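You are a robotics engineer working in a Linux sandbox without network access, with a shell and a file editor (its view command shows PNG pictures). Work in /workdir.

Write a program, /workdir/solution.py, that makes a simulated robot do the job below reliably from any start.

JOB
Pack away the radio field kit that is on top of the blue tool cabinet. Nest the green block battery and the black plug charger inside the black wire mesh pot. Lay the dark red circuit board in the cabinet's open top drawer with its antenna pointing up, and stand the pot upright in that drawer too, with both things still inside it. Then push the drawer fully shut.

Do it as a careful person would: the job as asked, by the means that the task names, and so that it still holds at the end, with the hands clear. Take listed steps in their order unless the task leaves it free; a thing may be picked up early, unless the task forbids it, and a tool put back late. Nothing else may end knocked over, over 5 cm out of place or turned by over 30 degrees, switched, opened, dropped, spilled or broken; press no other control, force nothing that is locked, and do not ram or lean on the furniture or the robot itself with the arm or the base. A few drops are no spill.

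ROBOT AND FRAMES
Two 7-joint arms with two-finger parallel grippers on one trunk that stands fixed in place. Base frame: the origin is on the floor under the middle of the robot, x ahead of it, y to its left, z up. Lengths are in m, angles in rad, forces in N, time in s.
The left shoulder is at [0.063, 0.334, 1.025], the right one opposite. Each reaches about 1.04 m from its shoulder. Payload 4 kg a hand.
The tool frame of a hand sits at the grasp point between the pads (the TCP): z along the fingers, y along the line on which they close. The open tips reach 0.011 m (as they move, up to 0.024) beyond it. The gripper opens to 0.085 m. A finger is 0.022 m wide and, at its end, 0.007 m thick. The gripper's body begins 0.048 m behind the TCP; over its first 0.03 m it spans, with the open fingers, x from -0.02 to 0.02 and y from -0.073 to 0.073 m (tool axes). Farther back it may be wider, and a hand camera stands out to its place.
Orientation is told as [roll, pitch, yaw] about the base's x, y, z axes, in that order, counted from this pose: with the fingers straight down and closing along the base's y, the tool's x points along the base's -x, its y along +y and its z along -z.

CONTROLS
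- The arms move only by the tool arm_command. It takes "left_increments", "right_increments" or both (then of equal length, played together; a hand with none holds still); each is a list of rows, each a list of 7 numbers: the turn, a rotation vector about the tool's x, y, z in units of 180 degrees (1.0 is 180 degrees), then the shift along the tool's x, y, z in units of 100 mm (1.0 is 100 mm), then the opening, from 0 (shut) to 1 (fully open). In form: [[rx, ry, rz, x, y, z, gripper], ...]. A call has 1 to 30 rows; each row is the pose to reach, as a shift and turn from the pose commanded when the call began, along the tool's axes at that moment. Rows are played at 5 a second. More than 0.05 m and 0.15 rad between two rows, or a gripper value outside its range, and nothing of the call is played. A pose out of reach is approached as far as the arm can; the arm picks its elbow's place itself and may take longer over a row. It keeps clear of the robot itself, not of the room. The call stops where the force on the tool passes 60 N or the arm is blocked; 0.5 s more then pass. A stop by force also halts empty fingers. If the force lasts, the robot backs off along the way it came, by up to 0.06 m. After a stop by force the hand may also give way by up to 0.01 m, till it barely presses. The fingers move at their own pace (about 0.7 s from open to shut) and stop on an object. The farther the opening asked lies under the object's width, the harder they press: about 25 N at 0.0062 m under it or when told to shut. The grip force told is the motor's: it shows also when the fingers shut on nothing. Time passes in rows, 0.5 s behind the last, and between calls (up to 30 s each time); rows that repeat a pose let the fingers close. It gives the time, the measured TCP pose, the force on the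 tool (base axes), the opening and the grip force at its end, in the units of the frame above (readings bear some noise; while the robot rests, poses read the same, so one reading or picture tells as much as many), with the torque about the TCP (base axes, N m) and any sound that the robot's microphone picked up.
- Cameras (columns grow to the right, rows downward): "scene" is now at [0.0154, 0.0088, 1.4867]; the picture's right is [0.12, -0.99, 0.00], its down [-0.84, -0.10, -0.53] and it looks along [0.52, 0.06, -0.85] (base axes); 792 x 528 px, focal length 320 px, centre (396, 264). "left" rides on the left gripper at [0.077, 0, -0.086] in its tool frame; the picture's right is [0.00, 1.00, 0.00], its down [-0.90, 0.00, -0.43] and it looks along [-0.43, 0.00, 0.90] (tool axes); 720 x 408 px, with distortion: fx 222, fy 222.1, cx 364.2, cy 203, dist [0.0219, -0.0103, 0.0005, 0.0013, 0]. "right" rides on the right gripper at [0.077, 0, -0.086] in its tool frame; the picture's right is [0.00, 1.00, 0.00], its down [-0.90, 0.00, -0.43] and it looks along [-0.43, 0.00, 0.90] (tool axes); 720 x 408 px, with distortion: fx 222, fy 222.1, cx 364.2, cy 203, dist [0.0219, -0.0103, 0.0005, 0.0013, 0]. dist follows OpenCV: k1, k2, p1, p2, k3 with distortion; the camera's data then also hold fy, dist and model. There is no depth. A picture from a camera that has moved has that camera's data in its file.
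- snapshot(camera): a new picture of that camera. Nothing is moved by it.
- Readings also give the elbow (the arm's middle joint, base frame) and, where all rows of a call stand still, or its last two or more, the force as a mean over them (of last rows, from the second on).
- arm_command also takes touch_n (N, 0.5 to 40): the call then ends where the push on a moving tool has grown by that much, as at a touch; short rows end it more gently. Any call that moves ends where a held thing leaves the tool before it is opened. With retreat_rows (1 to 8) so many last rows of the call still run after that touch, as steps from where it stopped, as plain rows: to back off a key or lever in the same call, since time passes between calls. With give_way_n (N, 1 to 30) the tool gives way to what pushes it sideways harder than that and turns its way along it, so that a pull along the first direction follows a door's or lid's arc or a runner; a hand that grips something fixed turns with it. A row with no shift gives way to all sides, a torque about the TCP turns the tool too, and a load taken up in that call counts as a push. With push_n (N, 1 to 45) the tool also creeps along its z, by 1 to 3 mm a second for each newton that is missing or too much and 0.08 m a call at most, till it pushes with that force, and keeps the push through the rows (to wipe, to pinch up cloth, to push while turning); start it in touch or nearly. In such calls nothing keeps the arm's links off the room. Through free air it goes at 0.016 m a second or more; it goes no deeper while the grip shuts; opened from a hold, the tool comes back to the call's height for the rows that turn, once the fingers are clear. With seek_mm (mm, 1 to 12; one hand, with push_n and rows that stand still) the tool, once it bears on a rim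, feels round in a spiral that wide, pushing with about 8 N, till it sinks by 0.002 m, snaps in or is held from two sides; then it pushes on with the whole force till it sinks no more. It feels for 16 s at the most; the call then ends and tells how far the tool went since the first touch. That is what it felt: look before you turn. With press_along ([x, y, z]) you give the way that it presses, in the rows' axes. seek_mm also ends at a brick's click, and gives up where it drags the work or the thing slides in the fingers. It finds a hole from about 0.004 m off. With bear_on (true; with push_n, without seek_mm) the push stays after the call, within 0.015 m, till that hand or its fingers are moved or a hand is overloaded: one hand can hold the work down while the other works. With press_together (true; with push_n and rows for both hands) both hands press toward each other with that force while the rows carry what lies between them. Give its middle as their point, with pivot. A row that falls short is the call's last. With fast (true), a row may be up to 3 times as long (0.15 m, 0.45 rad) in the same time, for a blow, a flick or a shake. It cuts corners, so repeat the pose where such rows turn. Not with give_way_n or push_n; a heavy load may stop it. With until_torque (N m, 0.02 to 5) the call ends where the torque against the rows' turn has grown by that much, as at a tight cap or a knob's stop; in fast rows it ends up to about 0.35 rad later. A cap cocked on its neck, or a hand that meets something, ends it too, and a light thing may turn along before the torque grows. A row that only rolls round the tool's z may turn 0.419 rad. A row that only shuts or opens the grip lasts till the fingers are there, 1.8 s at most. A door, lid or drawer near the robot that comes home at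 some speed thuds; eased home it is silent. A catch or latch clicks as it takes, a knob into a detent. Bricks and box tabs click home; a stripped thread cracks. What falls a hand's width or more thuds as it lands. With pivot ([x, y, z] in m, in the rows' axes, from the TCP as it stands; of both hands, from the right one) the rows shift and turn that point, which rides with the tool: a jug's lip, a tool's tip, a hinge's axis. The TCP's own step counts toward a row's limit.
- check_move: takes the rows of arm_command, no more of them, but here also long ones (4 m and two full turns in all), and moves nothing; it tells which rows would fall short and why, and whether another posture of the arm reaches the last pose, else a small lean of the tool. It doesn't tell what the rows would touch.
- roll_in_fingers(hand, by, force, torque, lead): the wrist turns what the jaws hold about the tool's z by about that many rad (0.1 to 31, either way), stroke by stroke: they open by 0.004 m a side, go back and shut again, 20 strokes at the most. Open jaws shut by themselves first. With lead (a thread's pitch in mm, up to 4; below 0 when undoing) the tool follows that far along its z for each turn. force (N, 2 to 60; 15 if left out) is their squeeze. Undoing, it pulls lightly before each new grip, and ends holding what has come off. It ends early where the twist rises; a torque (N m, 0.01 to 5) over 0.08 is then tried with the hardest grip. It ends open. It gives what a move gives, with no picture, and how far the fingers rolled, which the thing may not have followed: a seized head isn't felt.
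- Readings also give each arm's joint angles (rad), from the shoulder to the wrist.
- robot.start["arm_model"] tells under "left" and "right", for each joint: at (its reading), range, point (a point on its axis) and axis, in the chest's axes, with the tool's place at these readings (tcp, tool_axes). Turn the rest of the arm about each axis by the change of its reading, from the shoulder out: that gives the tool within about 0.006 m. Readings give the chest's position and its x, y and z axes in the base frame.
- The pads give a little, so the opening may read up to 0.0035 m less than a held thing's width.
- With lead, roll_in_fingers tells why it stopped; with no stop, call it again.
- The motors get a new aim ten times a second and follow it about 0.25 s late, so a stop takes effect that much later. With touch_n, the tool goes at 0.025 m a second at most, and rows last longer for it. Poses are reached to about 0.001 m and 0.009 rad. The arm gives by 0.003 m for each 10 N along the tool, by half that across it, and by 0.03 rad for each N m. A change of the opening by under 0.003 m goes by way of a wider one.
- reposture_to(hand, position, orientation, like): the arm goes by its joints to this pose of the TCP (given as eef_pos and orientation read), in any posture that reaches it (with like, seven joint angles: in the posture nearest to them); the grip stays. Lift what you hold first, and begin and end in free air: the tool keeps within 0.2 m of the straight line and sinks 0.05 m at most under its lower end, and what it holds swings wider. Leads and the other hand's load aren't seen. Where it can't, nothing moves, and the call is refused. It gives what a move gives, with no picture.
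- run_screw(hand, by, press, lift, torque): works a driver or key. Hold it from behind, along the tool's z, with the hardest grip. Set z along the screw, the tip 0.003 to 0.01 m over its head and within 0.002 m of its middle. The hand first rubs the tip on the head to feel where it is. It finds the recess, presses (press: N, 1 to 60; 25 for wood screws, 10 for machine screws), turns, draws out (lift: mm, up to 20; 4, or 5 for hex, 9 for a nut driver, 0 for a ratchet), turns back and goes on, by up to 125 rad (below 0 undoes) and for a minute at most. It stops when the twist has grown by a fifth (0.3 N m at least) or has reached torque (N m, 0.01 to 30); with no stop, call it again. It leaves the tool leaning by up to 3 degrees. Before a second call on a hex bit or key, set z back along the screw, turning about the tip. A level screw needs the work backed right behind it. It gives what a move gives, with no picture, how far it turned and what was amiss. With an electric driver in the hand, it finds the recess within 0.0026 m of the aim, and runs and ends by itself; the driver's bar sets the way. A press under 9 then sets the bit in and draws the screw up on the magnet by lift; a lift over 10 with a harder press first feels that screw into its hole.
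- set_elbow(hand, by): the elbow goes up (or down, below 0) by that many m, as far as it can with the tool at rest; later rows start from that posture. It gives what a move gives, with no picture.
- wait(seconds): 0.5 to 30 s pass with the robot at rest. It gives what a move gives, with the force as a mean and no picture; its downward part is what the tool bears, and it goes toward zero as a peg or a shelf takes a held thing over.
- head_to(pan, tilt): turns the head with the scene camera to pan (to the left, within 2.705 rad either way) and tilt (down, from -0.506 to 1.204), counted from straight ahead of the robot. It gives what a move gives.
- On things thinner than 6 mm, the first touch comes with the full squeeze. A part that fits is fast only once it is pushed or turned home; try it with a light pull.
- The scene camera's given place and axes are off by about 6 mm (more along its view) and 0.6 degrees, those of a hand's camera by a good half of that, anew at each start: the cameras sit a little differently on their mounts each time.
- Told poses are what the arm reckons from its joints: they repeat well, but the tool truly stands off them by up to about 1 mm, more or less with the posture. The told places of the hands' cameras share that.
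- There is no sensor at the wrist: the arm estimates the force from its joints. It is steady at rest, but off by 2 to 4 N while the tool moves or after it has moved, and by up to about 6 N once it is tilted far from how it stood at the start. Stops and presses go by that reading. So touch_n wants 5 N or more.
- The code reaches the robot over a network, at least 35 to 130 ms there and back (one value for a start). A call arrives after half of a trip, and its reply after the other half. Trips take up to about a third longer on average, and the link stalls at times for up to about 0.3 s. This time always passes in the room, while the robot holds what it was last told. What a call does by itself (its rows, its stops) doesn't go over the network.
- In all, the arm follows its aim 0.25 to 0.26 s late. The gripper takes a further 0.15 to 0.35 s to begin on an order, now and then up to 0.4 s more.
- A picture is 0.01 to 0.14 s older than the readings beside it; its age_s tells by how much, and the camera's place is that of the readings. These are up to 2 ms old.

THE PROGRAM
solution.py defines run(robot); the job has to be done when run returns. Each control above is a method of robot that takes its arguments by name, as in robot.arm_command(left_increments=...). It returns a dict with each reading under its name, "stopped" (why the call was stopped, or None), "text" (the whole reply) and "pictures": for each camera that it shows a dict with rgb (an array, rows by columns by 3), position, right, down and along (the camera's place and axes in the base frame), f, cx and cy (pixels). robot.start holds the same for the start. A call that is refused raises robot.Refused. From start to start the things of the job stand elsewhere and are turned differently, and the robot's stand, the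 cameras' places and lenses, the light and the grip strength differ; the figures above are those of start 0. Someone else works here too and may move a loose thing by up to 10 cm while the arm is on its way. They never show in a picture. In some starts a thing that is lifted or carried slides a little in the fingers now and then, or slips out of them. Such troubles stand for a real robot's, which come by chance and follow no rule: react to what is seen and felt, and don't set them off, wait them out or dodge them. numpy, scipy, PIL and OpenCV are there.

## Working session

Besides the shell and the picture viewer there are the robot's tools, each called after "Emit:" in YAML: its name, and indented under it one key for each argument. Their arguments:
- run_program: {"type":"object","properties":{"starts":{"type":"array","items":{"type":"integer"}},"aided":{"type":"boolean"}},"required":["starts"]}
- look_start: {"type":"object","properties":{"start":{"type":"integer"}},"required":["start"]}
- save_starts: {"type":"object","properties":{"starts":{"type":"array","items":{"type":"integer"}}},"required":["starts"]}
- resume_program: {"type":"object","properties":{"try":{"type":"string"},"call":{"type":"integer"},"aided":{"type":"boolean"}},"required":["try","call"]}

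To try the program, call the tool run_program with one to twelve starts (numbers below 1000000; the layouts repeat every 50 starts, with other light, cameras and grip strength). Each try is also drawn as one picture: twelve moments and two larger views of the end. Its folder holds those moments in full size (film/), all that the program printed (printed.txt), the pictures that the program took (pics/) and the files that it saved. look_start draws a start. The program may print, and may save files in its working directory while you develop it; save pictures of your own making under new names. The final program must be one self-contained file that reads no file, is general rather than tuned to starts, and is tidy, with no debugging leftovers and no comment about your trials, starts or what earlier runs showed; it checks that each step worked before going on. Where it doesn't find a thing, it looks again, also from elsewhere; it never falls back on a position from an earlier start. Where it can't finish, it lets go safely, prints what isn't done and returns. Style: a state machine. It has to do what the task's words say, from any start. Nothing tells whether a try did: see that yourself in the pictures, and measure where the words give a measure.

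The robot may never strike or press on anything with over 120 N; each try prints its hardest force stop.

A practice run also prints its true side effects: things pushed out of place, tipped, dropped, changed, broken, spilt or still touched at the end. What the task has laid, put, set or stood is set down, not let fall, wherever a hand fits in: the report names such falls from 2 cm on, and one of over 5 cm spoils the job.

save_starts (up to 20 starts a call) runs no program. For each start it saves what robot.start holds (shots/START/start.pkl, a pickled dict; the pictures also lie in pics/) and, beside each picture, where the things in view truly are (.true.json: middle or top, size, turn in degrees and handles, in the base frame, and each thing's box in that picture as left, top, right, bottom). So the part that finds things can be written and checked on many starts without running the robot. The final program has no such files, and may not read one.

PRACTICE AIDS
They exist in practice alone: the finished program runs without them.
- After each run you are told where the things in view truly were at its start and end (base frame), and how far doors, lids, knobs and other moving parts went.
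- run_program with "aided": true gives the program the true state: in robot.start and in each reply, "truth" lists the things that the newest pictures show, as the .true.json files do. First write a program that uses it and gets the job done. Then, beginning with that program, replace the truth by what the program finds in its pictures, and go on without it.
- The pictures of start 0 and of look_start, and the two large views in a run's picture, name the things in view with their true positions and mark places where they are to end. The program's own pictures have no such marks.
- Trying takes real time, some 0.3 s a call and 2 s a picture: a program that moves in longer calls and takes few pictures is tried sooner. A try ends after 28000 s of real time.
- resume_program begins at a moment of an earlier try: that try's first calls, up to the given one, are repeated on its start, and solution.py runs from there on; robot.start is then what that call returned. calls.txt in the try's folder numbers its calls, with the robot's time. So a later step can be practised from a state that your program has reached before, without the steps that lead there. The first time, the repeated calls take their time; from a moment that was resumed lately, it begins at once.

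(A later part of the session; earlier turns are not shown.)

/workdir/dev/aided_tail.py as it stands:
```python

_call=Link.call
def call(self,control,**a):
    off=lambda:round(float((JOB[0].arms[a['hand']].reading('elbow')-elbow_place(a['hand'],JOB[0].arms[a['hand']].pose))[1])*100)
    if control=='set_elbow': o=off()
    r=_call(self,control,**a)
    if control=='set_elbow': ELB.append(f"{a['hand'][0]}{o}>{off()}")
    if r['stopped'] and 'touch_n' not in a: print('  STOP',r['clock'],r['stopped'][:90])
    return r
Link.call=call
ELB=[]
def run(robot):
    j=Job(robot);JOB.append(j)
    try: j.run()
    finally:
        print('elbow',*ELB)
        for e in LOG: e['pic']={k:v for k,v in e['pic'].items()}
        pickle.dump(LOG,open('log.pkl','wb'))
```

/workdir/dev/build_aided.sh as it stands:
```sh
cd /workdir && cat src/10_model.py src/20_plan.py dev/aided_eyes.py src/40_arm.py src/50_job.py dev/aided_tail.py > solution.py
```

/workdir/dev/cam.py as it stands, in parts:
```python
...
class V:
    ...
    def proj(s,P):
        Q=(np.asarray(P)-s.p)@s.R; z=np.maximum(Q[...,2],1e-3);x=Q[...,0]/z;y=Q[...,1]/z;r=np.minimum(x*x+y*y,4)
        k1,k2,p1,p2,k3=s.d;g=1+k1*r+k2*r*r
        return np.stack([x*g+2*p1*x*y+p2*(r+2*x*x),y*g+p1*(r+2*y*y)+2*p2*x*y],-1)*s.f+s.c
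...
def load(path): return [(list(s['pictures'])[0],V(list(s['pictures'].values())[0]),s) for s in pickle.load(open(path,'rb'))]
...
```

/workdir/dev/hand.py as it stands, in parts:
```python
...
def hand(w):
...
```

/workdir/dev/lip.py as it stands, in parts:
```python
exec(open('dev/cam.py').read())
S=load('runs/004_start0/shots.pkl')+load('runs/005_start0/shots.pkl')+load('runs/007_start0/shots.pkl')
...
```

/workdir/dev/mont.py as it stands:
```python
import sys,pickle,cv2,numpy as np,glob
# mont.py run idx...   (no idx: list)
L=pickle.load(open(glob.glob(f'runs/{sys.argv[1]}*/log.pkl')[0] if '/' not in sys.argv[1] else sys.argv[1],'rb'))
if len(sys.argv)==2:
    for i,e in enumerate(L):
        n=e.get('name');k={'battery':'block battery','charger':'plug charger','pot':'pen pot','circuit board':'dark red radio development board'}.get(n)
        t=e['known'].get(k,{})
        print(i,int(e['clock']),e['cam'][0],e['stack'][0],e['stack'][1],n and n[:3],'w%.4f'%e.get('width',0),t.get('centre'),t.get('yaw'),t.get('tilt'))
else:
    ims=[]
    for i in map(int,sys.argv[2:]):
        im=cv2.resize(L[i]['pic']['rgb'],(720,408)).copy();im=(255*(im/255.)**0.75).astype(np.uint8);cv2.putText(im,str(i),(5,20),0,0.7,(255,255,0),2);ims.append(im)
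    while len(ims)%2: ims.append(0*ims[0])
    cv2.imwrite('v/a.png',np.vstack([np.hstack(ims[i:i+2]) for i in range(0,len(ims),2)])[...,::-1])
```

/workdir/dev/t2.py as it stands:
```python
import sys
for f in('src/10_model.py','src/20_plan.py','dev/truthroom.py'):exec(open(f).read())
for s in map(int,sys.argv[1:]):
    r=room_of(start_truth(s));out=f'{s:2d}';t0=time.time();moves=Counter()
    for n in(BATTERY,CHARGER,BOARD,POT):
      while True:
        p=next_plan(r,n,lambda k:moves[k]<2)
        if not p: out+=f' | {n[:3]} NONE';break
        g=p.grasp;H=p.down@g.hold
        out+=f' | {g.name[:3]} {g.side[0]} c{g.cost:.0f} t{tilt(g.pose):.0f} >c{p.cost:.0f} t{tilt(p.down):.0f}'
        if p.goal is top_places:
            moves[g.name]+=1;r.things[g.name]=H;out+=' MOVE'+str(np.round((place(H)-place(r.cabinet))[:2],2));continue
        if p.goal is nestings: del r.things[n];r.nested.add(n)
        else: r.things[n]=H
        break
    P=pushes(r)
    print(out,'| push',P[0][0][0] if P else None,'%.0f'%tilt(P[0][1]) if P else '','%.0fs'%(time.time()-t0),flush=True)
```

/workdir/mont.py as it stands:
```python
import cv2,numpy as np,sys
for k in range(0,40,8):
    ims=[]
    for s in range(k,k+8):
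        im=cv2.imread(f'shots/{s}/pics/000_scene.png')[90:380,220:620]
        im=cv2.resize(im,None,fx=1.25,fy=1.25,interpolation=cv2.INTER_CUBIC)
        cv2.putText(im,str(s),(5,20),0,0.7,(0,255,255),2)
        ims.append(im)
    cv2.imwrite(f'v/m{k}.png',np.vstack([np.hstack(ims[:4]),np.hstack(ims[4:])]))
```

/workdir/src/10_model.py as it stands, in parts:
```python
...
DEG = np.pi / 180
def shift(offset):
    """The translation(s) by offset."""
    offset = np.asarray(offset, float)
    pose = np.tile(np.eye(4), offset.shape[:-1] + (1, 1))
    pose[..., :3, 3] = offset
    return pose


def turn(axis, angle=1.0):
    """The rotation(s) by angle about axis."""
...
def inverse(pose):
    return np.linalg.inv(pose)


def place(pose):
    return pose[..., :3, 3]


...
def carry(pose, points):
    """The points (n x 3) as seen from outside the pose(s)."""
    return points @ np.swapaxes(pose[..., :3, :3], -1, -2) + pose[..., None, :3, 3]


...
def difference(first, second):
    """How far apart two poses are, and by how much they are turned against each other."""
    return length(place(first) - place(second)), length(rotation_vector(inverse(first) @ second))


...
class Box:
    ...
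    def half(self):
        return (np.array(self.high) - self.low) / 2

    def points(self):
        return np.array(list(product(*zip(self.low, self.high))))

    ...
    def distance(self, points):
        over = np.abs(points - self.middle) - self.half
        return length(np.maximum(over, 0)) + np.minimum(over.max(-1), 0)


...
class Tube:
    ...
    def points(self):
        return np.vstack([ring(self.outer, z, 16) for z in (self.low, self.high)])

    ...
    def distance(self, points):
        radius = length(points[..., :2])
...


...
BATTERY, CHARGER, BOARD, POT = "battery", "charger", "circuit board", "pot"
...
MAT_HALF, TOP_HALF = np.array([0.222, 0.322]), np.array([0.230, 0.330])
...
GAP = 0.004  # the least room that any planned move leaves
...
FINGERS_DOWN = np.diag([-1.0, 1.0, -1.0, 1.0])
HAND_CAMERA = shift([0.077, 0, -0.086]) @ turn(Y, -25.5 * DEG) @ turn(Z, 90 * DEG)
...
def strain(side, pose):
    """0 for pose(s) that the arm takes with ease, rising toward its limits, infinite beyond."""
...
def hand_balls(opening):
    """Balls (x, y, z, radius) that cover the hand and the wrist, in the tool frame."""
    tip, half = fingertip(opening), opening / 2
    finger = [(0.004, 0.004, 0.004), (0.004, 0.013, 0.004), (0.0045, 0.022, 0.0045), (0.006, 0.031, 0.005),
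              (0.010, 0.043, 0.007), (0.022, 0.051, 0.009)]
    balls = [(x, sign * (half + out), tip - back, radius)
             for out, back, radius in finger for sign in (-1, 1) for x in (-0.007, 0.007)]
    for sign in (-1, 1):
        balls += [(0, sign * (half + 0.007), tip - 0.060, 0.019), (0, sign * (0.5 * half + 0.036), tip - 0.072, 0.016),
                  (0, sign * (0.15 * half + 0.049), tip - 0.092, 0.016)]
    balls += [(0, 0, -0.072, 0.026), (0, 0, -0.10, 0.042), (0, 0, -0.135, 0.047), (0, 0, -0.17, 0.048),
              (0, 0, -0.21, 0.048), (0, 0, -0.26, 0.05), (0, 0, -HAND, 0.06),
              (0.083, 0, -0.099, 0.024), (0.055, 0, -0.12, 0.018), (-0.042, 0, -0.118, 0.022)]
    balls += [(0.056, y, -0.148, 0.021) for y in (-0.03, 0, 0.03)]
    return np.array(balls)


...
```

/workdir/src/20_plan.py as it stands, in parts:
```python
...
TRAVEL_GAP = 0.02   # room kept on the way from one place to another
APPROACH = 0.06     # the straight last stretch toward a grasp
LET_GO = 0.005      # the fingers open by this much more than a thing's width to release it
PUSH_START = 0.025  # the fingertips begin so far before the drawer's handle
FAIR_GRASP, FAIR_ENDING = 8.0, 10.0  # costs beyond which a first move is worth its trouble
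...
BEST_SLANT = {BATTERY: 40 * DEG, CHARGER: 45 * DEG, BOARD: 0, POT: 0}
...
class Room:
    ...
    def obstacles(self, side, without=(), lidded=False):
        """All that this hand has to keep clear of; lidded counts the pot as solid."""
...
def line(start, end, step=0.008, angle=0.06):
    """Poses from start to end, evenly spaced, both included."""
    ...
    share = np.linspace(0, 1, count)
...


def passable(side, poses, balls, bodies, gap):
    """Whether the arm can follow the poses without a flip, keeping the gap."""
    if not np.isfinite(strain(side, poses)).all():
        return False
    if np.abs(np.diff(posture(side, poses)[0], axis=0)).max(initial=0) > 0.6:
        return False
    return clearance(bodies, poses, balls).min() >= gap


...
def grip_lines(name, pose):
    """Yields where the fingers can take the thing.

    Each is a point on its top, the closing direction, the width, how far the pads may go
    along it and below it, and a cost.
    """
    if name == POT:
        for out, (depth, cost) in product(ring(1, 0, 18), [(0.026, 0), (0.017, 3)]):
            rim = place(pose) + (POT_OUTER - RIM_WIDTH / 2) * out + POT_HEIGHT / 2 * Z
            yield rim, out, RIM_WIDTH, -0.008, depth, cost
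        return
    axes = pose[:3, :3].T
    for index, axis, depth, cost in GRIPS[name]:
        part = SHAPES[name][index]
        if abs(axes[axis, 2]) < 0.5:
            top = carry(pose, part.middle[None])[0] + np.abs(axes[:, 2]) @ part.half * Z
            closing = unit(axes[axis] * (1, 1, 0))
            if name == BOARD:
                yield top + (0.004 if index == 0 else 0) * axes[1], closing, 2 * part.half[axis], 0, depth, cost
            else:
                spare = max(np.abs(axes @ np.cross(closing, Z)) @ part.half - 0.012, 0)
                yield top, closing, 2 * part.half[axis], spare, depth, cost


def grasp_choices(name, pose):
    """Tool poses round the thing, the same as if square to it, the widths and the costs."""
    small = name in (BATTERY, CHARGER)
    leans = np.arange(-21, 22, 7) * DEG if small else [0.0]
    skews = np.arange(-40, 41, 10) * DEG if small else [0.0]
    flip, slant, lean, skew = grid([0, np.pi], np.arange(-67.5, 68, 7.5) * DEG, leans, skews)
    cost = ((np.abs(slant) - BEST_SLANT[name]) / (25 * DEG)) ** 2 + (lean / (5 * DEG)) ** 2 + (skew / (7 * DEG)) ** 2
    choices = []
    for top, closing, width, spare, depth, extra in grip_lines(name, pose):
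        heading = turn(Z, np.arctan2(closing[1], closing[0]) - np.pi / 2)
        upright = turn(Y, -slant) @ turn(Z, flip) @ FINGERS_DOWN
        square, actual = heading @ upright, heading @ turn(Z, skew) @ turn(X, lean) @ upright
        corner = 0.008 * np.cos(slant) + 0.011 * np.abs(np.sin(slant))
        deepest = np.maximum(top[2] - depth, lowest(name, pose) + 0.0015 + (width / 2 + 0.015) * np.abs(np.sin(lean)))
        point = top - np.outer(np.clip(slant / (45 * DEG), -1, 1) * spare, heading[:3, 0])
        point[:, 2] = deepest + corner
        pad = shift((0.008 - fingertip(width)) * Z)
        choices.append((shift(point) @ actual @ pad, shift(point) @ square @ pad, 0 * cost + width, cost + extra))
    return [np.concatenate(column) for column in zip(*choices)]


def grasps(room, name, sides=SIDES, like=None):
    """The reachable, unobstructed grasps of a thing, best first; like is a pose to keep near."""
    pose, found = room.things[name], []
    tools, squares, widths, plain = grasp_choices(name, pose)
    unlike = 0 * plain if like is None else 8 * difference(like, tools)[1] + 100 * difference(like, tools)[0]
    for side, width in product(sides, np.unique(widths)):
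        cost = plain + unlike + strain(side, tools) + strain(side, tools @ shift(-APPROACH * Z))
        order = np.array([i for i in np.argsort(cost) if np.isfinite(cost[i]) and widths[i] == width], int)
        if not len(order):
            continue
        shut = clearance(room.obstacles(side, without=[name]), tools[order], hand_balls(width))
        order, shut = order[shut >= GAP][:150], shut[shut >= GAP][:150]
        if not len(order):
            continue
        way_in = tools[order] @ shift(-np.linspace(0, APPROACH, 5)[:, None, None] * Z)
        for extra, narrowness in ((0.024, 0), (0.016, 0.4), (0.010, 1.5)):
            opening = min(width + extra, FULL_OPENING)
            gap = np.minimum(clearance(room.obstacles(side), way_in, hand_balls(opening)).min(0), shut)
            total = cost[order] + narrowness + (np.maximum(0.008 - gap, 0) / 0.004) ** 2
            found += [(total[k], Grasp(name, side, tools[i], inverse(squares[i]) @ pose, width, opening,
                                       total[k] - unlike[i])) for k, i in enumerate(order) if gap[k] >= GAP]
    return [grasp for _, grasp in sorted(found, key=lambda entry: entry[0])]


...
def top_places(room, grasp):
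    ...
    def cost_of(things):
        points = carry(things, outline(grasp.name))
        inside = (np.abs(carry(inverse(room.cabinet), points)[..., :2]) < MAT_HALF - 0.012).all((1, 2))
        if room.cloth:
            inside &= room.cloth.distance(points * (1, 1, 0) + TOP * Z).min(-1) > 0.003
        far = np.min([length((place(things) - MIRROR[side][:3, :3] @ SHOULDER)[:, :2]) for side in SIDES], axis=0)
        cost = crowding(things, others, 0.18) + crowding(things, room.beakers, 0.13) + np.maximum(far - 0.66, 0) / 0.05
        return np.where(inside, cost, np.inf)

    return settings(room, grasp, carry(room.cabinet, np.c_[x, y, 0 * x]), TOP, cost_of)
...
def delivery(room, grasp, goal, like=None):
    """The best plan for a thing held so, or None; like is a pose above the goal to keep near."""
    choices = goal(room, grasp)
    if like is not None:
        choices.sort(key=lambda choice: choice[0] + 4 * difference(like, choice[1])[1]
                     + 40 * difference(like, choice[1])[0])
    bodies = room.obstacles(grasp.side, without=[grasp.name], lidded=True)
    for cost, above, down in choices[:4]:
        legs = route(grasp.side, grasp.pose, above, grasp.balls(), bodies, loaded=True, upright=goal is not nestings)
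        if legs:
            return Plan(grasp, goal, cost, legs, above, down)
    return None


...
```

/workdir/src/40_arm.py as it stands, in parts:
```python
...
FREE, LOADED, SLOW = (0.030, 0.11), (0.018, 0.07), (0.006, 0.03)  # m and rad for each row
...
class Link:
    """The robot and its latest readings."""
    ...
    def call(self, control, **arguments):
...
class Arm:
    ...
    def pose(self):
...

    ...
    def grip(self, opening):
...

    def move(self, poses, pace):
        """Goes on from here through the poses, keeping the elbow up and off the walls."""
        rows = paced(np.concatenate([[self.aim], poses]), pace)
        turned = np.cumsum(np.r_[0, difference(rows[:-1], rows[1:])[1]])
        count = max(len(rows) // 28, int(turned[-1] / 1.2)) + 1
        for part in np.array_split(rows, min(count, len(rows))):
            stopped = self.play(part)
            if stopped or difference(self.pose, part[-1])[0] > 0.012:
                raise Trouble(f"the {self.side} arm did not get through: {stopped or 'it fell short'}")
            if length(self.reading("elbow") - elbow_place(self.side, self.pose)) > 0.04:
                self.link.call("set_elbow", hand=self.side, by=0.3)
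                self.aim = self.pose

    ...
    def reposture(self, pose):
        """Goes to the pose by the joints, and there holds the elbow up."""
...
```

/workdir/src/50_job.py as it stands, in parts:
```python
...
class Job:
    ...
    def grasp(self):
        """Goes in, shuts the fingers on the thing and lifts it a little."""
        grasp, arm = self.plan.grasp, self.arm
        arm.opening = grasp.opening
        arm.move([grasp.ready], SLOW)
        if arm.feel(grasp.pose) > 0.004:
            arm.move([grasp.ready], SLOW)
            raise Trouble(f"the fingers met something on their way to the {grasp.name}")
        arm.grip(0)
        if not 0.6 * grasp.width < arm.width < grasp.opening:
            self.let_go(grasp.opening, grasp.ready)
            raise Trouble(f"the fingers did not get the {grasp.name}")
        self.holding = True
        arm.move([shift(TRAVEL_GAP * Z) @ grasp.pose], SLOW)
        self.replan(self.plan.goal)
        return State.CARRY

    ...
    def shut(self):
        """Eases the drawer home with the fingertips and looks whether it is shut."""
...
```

```bash
cd /workdir && cat > dev/e6.py <<'EOF'

def run(robot):
    import pickle
    L=Link(robot);A=Arm(L,'left');B=Arm(L,'right');out=[]
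    A.reposture(shift([0.45,0.20,1.10])@turn(Z,np.pi)@FINGERS_DOWN)
    cam=shift([0.45,-0.10,1.21])@turn(X,np.pi/2)@turn(Z,np.pi)@FINGERS_DOWN
    best=min((strain('right',cam@turn(Z,a)@inverse(HAND_CAMERA)),a) for a in (0,np.pi/2,np.pi,-np.pi/2))
    print(best)
    B.reposture(shift([0.45,-0.3,1.2])@turn(Z,np.pi)@FINGERS_DOWN)
    cam=shift([0.45,-0.06,1.20])@turn(X,np.pi/2*0.9)@FINGERS_DOWN@turn(Z,best[1])
    B.reposture(cam@inverse(HAND_CAMERA))
    for yaw,w in((np.pi,0.06),(np.pi/2,0.06),(np.pi/2,0.018),(0,0.018)):
        A.reposture(shift([0.45,0.20,1.10])@turn(Z,yaw)@FINGERS_DOWN);A.grip(w)
        out.append((A.pose,A.width,robot.snapshot(camera='right')['pictures']['right']))
    pickle.dump(out,open('hand.pkl','wb'))
EOF
cat src/10_model.py src/40_arm.py dev/e6.py > solution.py
```

```text
(no output)
```

Emit:
run_program:
  starts: [9]
  aided: true

```text
start 9: the program crashed; ended at 18 s after 3 calls; force stops 0; side effects: none; picture: runs/012_start9/film.png
truly, at the start (base frame, m): block battery middle [0.886, -0.035, 0.874], turned 178.0 degrees; pen pot middle [0.799, -0.014, 0.899], turned -69.0 degrees; plug charger middle [0.901, 0.095, 0.862], turned 174.0 degrees; dark red radio development board middle [0.842, -0.19, 0.858], turned -179.0 degrees; top tool cabinet drawer inside top [0.766, 0.01, 0.706], turned -90.0 degrees; top tool cabinet drawer middle [0.669, 0.01, 0.741], slid to 0.2 (shut 0.0, open 0.375)
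truly, at the end (base frame, m): block battery middle [0.886, -0.035, 0.874], turned 178.0 degrees; pen pot middle [0.799, -0.014, 0.899], turned -69.0 degrees; plug charger middle [0.901, 0.095, 0.862], turned 174.0 degrees; dark red radio development board middle [0.842, -0.19, 0.858], turned -179.0 degrees; top tool cabinet drawer inside top [0.766, 0.01, 0.706], turned -90.0 degrees; top tool cabinet drawer middle [0.669, 0.01, 0.741], slid to 0.2 (shut 0.0, open 0.375)
truly, parts that move: top tool cabinet drawer slides from 0 (shut) to 375 (open) mm: 200 at the start, 200 to 200 on the way, 200 at the end
(array(0.), 3.141592653589793)
Traceback (most recent call last):
  File "solution.py", line 339, in call
    reply = getattr(self.robot, control)(**arguments)
Refused: it found no way there; nothing moved

The above exception was the direct cause of the following exception:

Traceback (most recent call last):
  File "solution.py", line 416, in run
    B.reposture(cam@inverse(HAND_CAMERA))
    ~~~~~~~~~~~^^^^^^^^^^^^^^^^^^^^^^^^^^
  File "solution.py", line 401, in reposture
    stopped = self.link.call("reposture_to", hand=self.side, position=place(pose).tolist(),
              ~~~~~~~~~~~~~~^^^^^^^^^^^^^^^^^^^^^^^^^^^^^^^^^^^^^^^^^^^^^^^^^^^^^^^^^^^^^^^
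  File "solution.py", line 341, in call
    raise Trouble(f"{control} was refused: {refusal}") from refusal
<run_path>.Trouble: reposture_to was refused: it found no way there; nothing moved
```

```bash
cd /workdir && cat > dev/hand2.py <<'EOF'
exec(open('src/10_model.py').read());exec(open('dev/cam.py').read())
ims=[]
for T,w,p in pickle.load(open('runs/012_start9/hand.pkl','rb')):
    v=V(p);b=hand_balls(w)
    side=abs(T[0,0])>0.5
    a,z=np.meshgrid(np.arange(-0.12,0.12,0.0005),np.arange(-0.30,0.04,0.0005))
    P=np.stack([a,0*a,z] if side else [0*a,a,z],-1)
    uv=v.proj(carry(T,P)).astype(np.float32);im=cv2.remap(v.rgb,uv[...,0],uv[...,1],cv2.INTER_CUBIC);im=(255*(im/255.)**0.6).astype(np.uint8)
    c=carry(inverse(T),v.p[None])[0];k=1 if side else 0
    for x in b:
        s=c[k]/(c[k]-x[k]);q=c+(x[:3]-c)*s
        cv2.circle(im,(int((q[1-k]+0.12)/0.0005),int((q[2]+0.30)/0.0005)),int(x[3]*s/0.0005),(255,0,0),1)
    for t in np.arange(-0.3,0.04,0.02): cv2.putText(im,'%d'%round(t*1000),(0,int((t+0.3)/0.0005)+4),0,0.4,(255,255,0))
    ims.append(im)
cv2.imwrite('v/a.png',np.hstack(ims)[...,::-1])
EOF
python3 dev/hand2.py
```

```text
Traceback (most recent call last):
  File "/workdir/dev/hand2.py", line 3, in <module>
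    for T,w,p in pickle.load(open('runs/012_start9/hand.pkl','rb')):
                             ~~~~^^^^^^^^^^^^^^^^^^^^^^^^^^^^^^^^^
FileNotFoundError: [Errno 2] No such file or directory: 'runs/012_start9/hand.pkl'
```

View /workdir/v/a.png

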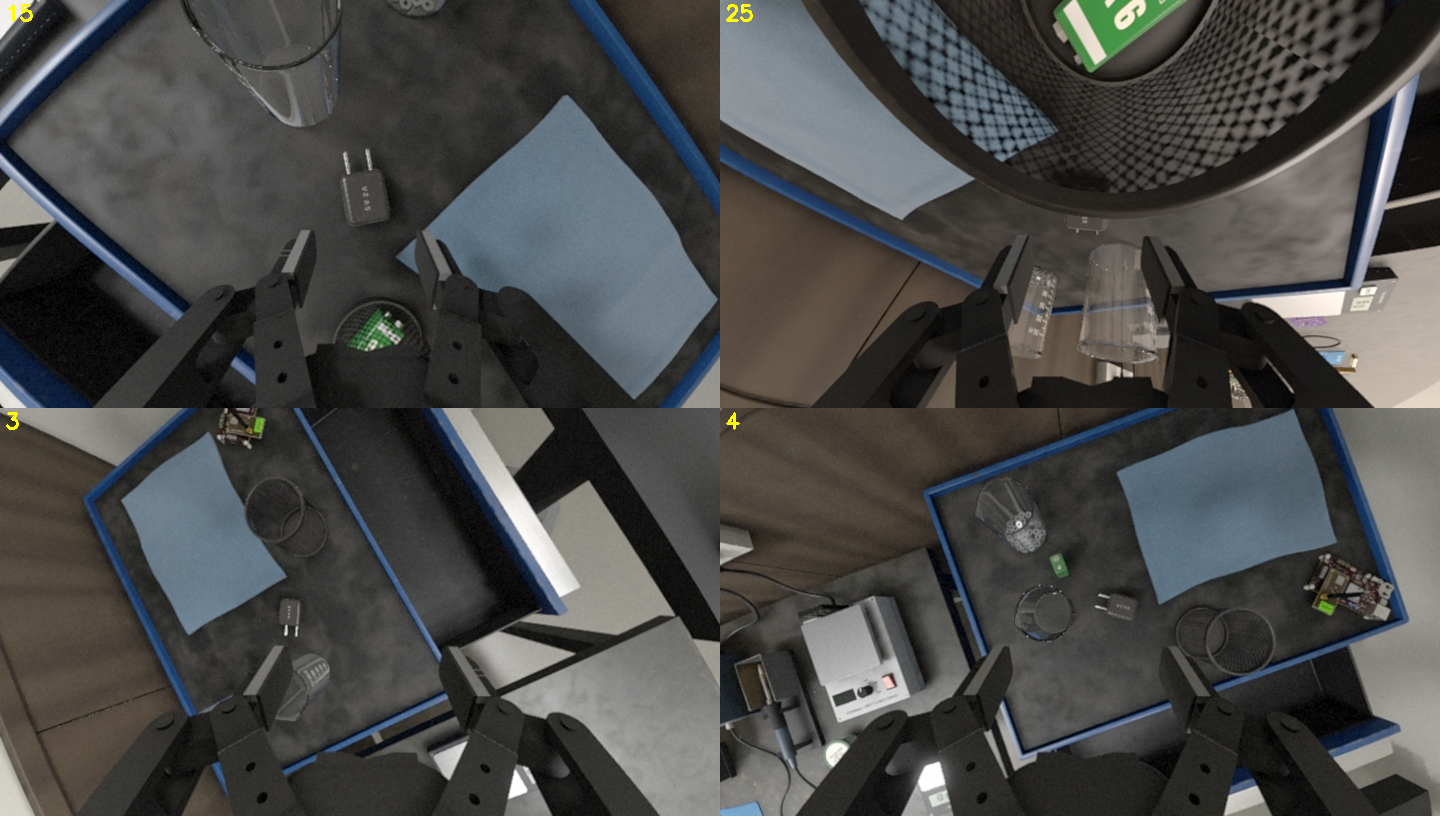

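```bash
cd /workdir && cat > dev/e6.py <<'EOF'

def run(robot):
    import pickle
    L=Link(robot);A=Arm(L,'left');B=Arm(L,'right');out=[]
    B.reposture(shift([0.32,-0.4,1.15])@turn(Z,np.pi)@FINGERS_DOWN)
    L.call('head_to',pan=0.0,tilt=0.25)
    for yaw,w in((np.pi,0.06),(np.pi/2,0.06),(np.pi/2,0.018),(0,0.018)):
        A.reposture(shift([0.33,0.0,1.27])@turn(Y,-0.35)@turn(Z,yaw)@FINGERS_DOWN);A.grip(w)
        out.append((A.pose,A.width,robot.snapshot(camera='scene')['pictures']['scene']))
    pickle.dump(out,open('hand.pkl','wb'))
EOF
cat src/10_model.py src/40_arm.py dev/e6.py > solution.py; sed -i 's/012_start9/013_start9/; s/side=abs(T\[0,0\])>0.5/side=abs(T[0,0])<0.5/' dev/hand2.py
```

```text
(no output)
```

Emit:
run_program:
  starts: [9]
  aided: true

```text
start 9: the program ran to its end; ended at 43 s after 18 calls; force stops 0; side effects: none; picture: runs/013_start9/film.png
truly, at the start (base frame, m): block battery middle [0.886, -0.035, 0.874], turned 178.0 degrees; pen pot middle [0.799, -0.014, 0.899], turned -69.0 degrees; plug charger middle [0.901, 0.095, 0.862], turned 174.0 degrees; dark red radio development board middle [0.842, -0.19, 0.858], turned -179.0 degrees; top tool cabinet drawer inside top [0.766, 0.01, 0.706], turned -90.0 degrees; top tool cabinet drawer middle [0.669, 0.01, 0.741], slid to 0.2 (shut 0.0, open 0.375)
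truly, at the end (base frame, m): block battery middle [0.886, -0.035, 0.874], turned 178.0 degrees; pen pot middle [0.799, -0.014, 0.899], turned -69.0 degrees; plug charger middle [0.901, 0.095, 0.862], turned 174.0 degrees; dark red radio development board middle [0.842, -0.19, 0.858], turned -179.0 degrees; top tool cabinet drawer inside top [0.766, 0.01, 0.706], turned -90.0 degrees; top tool cabinet drawer middle [0.669, 0.01, 0.741], slid to 0.2 (shut 0.0, open 0.375)
truly, parts that move: top tool cabinet drawer slides from 0 (shut) to 375 (open) mm: 200 at the start, 200 to 200 on the way, 200 at the end
```

```bash
cd /workdir && python3 dev/hand2.py
```

```text
(no output)
```

View /workdir/v/a.png

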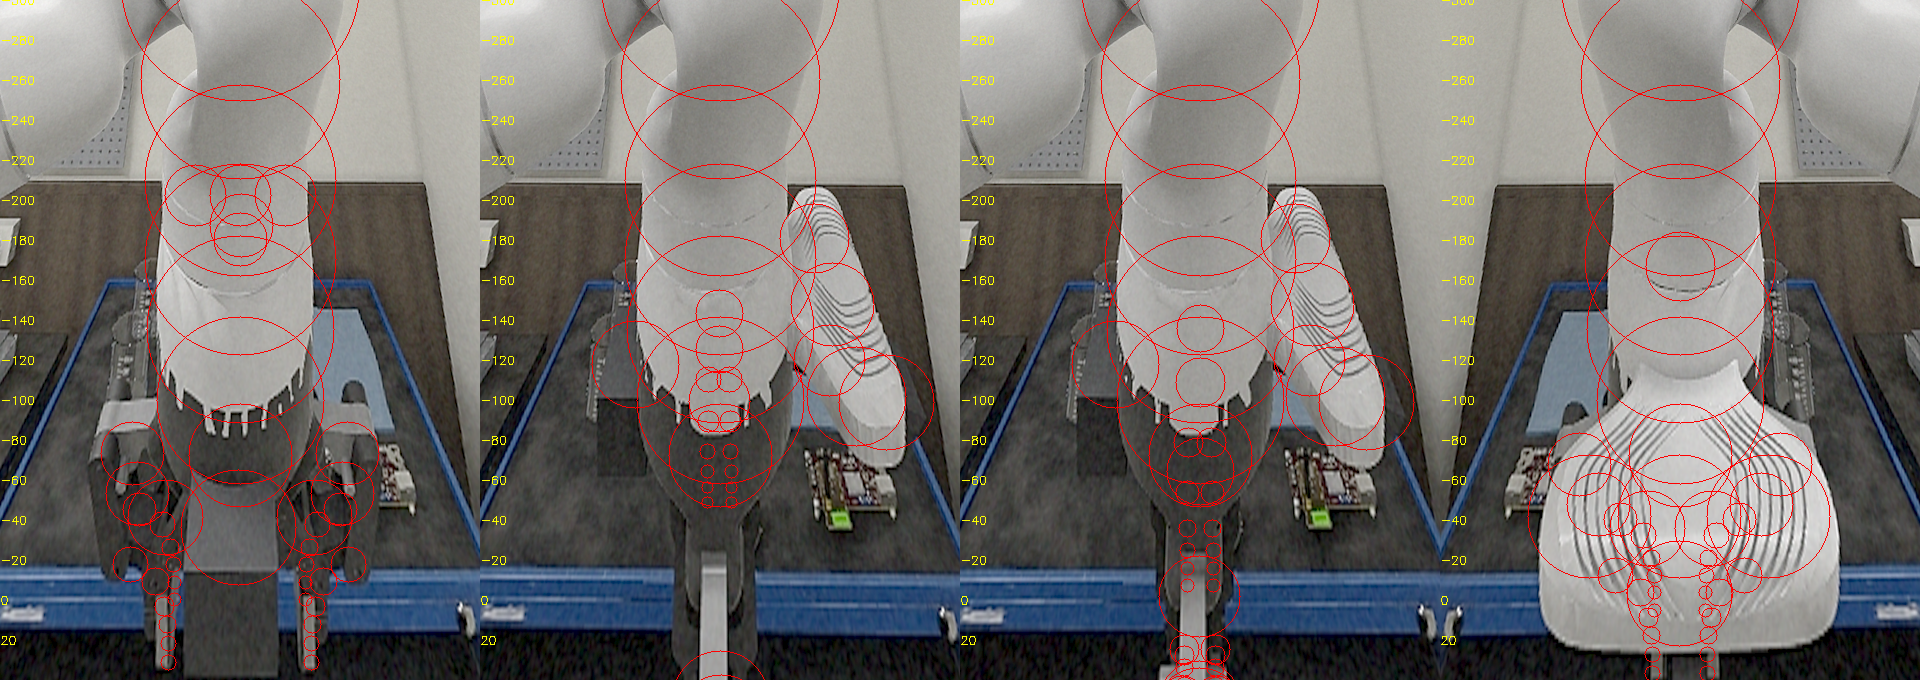

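```bash
cd /workdir && cat > dev/hand3.py <<'EOF'
exec(open('src/10_model.py').read());exec(open('dev/cam.py').read())
ims=[]
boxes=[Box((-0.058,-0.021,-0.121),(-0.034,0.021,-0.079)),Box((0.040,-0.047,-0.157),(0.076,0.047,-0.128)),Box((0.072,-0.021,-0.125),(0.102,0.021,-0.08))]
for T,w,p in pickle.load(open('runs/013_start9/hand.pkl','rb')):
    v=V(p);c=carry(inverse(T),v.p[None])[0];print(np.round(c,3))
    u0=v.proj(carry(T,np.array([[0,0,-0.10]])))[0].astype(int)-(110,130)
    im=cv2.resize(v.rgb[u0[1]:u0[1]+260,u0[0]:u0[0]+220],None,fx=2.5,fy=2.5,interpolation=cv2.INTER_CUBIC);im=(255*(im/255.)**0.6).astype(np.uint8)
    for b in boxes:
        P=b.points();U=((v.proj(carry(T,P))-u0+0.5)*2.5-0.5).round().astype(int)
        for i in range(8):
            for k in(1,2,4):
                if not i&k: cv2.line(im,tuple(U[i]),tuple(U[i|k]),(255,0,0),1)
    ims.append(im)
cv2.imwrite('v/a.png',np.hstack([ims[0],ims[1],ims[3]])[...,::-1])
EOF
python3 dev/hand3.py
```

```text
[-0.17   0.002 -0.367]
[-0.002  0.171 -0.366]
[ 0.     0.171 -0.366]
[ 0.171  0.001 -0.367]Traceback (most recent call last):
  File "/workdir/dev/hand3.py", line 14, in <module>
    cv2.imwrite('v/a.png',np.hstack([ims[0],ims[1],ims[3]])[...,::-1])
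                          ~~~~~~~~~^^^^^^^^^^^^^^^^^^^^^^^^
    return _nx.concatenate(arrs, 1, dtype=dtype, casting=casting)
           ~~~~~~~~~~~~~~~^^^^^^^^^^^^^^^^^^^^^^^^^^^^^^^^^^^^^^^
ValueError: all the input array dimensions except for the concatenation axis must match exactly, but along dimension 0, the array at index 0 has size 585 and the array at index 1 has size 588
```

View /workdir/v/a.png

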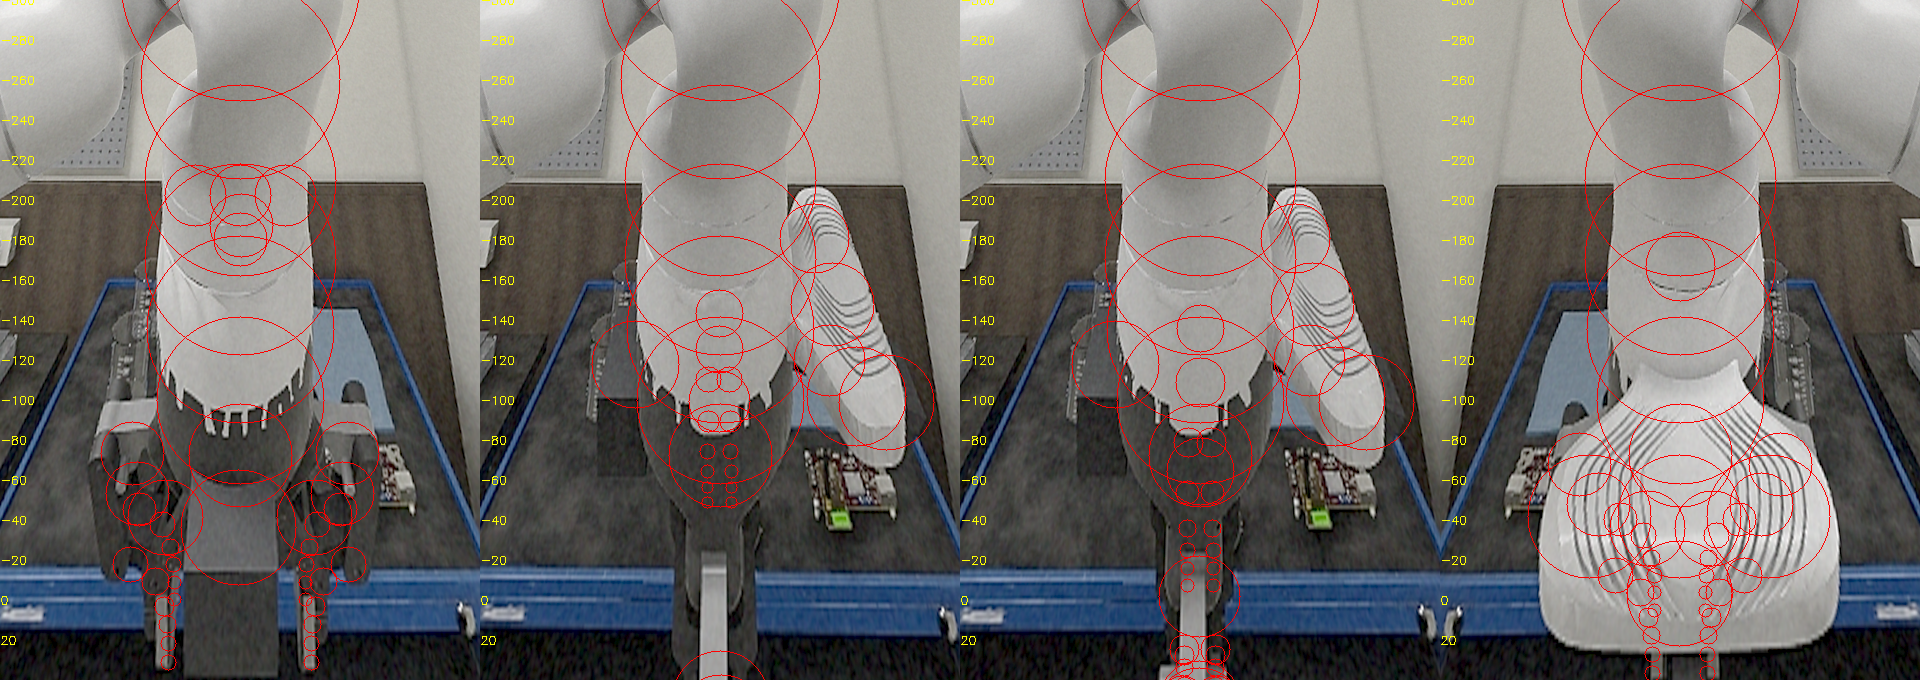

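```bash
cd /workdir && python3 - <<'EOF'
def edit(f,*pairs):
    s=open(f).read()
    for a,b in pairs:
        assert a in s,(f,a)
        s=s.replace(a,b)
    open(f,'w').write(s)
edit('src/10_model.py',("""              (0.083, 0, -0.099, 0.024), (0.055, 0, -0.12, 0.018), (-0.042, 0, -0.118, 0.022)]
    balls += [(0.056, y, -0.148, 0.021) for y in (-0.03, 0, 0.03)]
""","""              (0.055, 0, -0.12, 0.02), (0.056, 0, -0.148, 0.023)]
    for sign in (-1, 1):
        balls += [(0.083, sign * 0.008, -0.099, 0.027), (0.056, sign * 0.03, -0.148, 0.024),
                  (-0.046, sign * 0.008, -0.101, 0.017), (-0.046, sign * 0.008, -0.12, 0.017)]
"""))
edit('src/20_plan.py',
("""    if not np.isfinite(strain(side, poses)).all():
        return False
    if np.abs""","""    if not np.isfinite(strain(side, poses[difference(poses[0], poses)[0] > 0.015])).all():
        return False
    if np.abs"""),
("""            if name == BOARD:
                yield top + (0.004 if index == 0 else 0) * axes[1], closing, 2 * part.half[axis], 0, depth, cost
            else:
                spare = max(np.abs(axes @ np.cross(closing, Z)) @ part.half - 0.012, 0)
                yield top, closing, 2 * part.half[axis], spare, depth, cost
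""","""            spare = max(np.abs(axes @ np.cross(closing, Z)) @ part.half - 0.012, 0)
            if name == BOARD and index == 0:
                top += 0.004 * axes[1]
            yield top, closing, 2 * part.half[axis], spare * (name != BOARD and depth > SHALLOW), depth, cost
"""),
("""    cost = ((np.abs(slant) - BEST_SLANT[name]) / (25 * DEG)) ** 2 + (lean / (5 * DEG)) ** 2 + (skew / (7 * DEG)) ** 2
    choices = []
    for top, closing, width, spare, depth, extra in grip_lines(name, pose):
""","""    choices = []
    for top, closing, width, spare, depth, extra in grip_lines(name, pose):
        best = BEST_SLANT[name] if depth > SHALLOW else 0
        cost = ((np.abs(slant) - best) / (25 * DEG)) ** 2 + (lean / (5 * DEG)) ** 2 + (skew / (7 * DEG)) ** 2
"""),
("""        corner = 0.008 * np.cos(slant) + 0.011 * np.abs(np.sin(slant))
""","""        corner = 0.008 * np.cos(slant) + 0.011 * np.abs(np.sin(slant))
"""),
("PUSH_START =","SHALLOW = 0.012     # a grip no deeper than this keeps to the middle of the thing\nPUSH_START ="),
("""        order, shut = order[shut >= GAP][:150], shut[shut >= GAP][:150]
        if not len(order):
            continue
""","""        order, shut = order[shut >= GAP][:150], shut[shut >= GAP][:150]
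        if not len(order):
            continue
        cost[order] += 4 * hidden(room, side, name, tools[order] @ shift(-APPROACH * Z))
"""),
("def grasps(room,",'''def hidden(room, side, name, tools):
    """Whether something stands between the hand's camera and the thing, for each tool pose."""
    sight = place(tools @ HAND_CAMERA) - place(room.things[name])
    points = place(room.things[name]) + np.linspace(0.25, 1, 8)[:, None, None] * sight
    bodies = room.obstacles(side, without=[name], lidded=True)
    return np.min([body.distance(points).min(0) for body in bodies], axis=0) < 0.012


def grasps(room,'''),
("""        inside = (np.abs(carry(inverse(room.cabinet), points)[..., :2]) < MAT_HALF - 0.012).all((1, 2))
""","""        margin = 0.012 if grasp.name == POT else 0.025
        inside = (np.abs(carry(inverse(room.cabinet), points)[..., :2]) < MAT_HALF - margin).all((1, 2))
"""),
("""        return np.where(inside, cost, np.inf)
""","""        way, angle = difference(grasp.pose, things @ inverse(grasp.hold))
        return np.where(inside, cost + 4 * way + 0.5 * angle, np.inf)
"""),
("for cost, above, down in choices[:4]:","for cost, above, down in choices[:3] + choices[3:60:8]:"),
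)
edit('src/40_arm.py',("int(turned[-1] / 1.2)","int(turned[-1] / 1.0)"),("self.pose)) > 0.04","self.pose)) > 0.055"))
edit('src/50_job.py',("arm.move([shift(TRAVEL_GAP * Z) @ grasp.pose], SLOW)","arm.move([shift(0.012 * Z) @ grasp.pose @ shift(-0.012 * Z)], SLOW)"))
edit('dev/aided_tail.py',("    if r['stopped'] and","    CALLS.append((control,{k:v for k,v in a.items() if 'incr' not in k},{k:v for k,v in r.items() if k not in('pictures','truth')}))\n    if r['stopped'] and"),("ELB=[]","ELB=[];CALLS=[]"),
("        pickle.dump(LOG,","        pickle.dump(CALLS,open('calls.pkl','wb'))\n        pickle.dump(LOG,"),("print('elbow',*ELB)","print('elbow',*[e for e in ELB if abs(int(e[1:].split('>')[0]))>7])"))
EOF
python3 dev/mont.py 010_start3 | cut -c1-90 | sed -n 6,24p; python3 dev/mont.py 010_start3 7 9 13 14 18 21
```

```text
5 72 r reach run bat w0.0416 [0.864, 0.123, 0.874] 2.0 0
6 75 r reach run bat w0.0416 [0.864, 0.123, 0.874] 2.0 0
7 84 r check_hold replan bat w0.0268 [0.866, 0.127, 0.893] -18.0 6
8 91 r check_hold replan bat w0.0264 [0.682, 0.221, 0.899] -18.0 1
9 103 r set_down run bat w0.0365 [0.681, 0.22, 0.874] -18.0 0
10 108 r reach run bat w0.0503 [0.681, 0.22, 0.874] -18.0 0
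11 118 r check_hold replan bat w0.0268 [0.68, 0.221, 0.894] -18.0 0
12 124 r carry run bat w0.0268 [0.689, -0.054, 0.992] -59.0 27
13 124 r check_hold replan bat w0.0268 [0.689, -0.054, 0.992] -59.0 27
14 139 r look nest bat w0.0851 [0.693, -0.043, 0.863] -87.0 90
15 154 l reach run cha w0.0604 [0.778, 0.061, 0.862] 55.0 0
16 175 r look survey cha w0.0851 [0.778, 0.061, 0.862] 55.0 0
17 182 r look survey cha w0.0851 [0.778, 0.061, 0.862] 55.0 0
18 196 l look survey cha w0.0851 [0.778, 0.061, 0.862] 55.0 0
19 204 l look survey cha w0.0851 [0.778, 0.061, 0.862] 55.0 0
20 211 l reach run cha w0.0604 [0.778, 0.061, 0.862] 55.0 0
21 231 r look survey cha w0.0851 [0.778, 0.061, 0.862] 55.0 0
22 238 r look survey cha w0.0851 [0.778, 0.061, 0.862] 55.0 0
23 250 l look survey cha w0.0851 [0.778, 0.061, 0.862] 55.0 0
```

View /workdir/v/a.png

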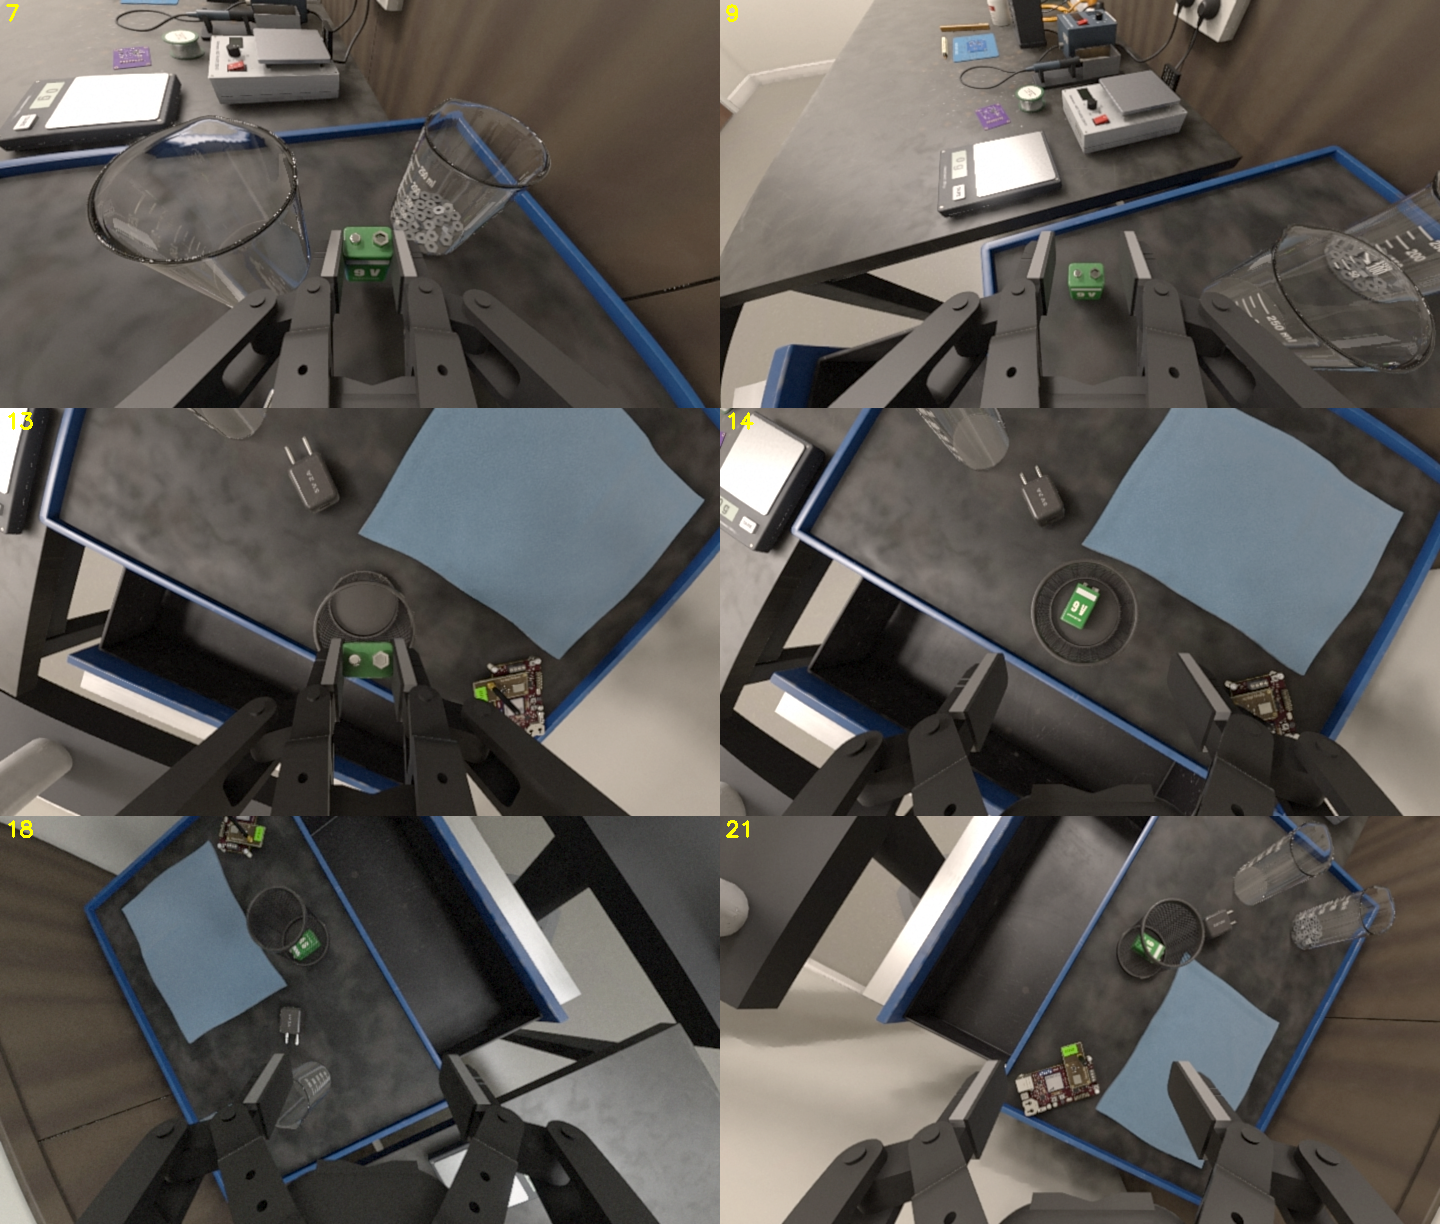

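```bash
cd /workdir && sed -i "s/glob.glob(f'runs\/{sys.argv\[1\]}\*\/log.pkl')\[0\]/sorted(glob.glob(f'runs\/{sys.argv[1]}*\/log.pkl'),key=len)[0]/" dev/mont.py && sh dev/build_aided.sh && python3 dev/t2.py 28 23
```

```text
28 | bat r c0 t45 >c3 t10 | cha l c11 t23 >c1 t23 MOVE[-0.15  0.26] | cha r c0 t45 >c5 t15 | cir r c0 t8 >c1 t8 | pot r c0 t8 >c1 t7 | push l 20 22s
23 | bat r c28 t55 >c6 t52 MOVE[-0.17  0.18] | bat r c0 t45 >c5 t20 | cha l c0 t38 >c10 t30 | cir r c3 t23 >c2 t23 | pot r c1 t23 >c1 t23 | push l 30 18s
```

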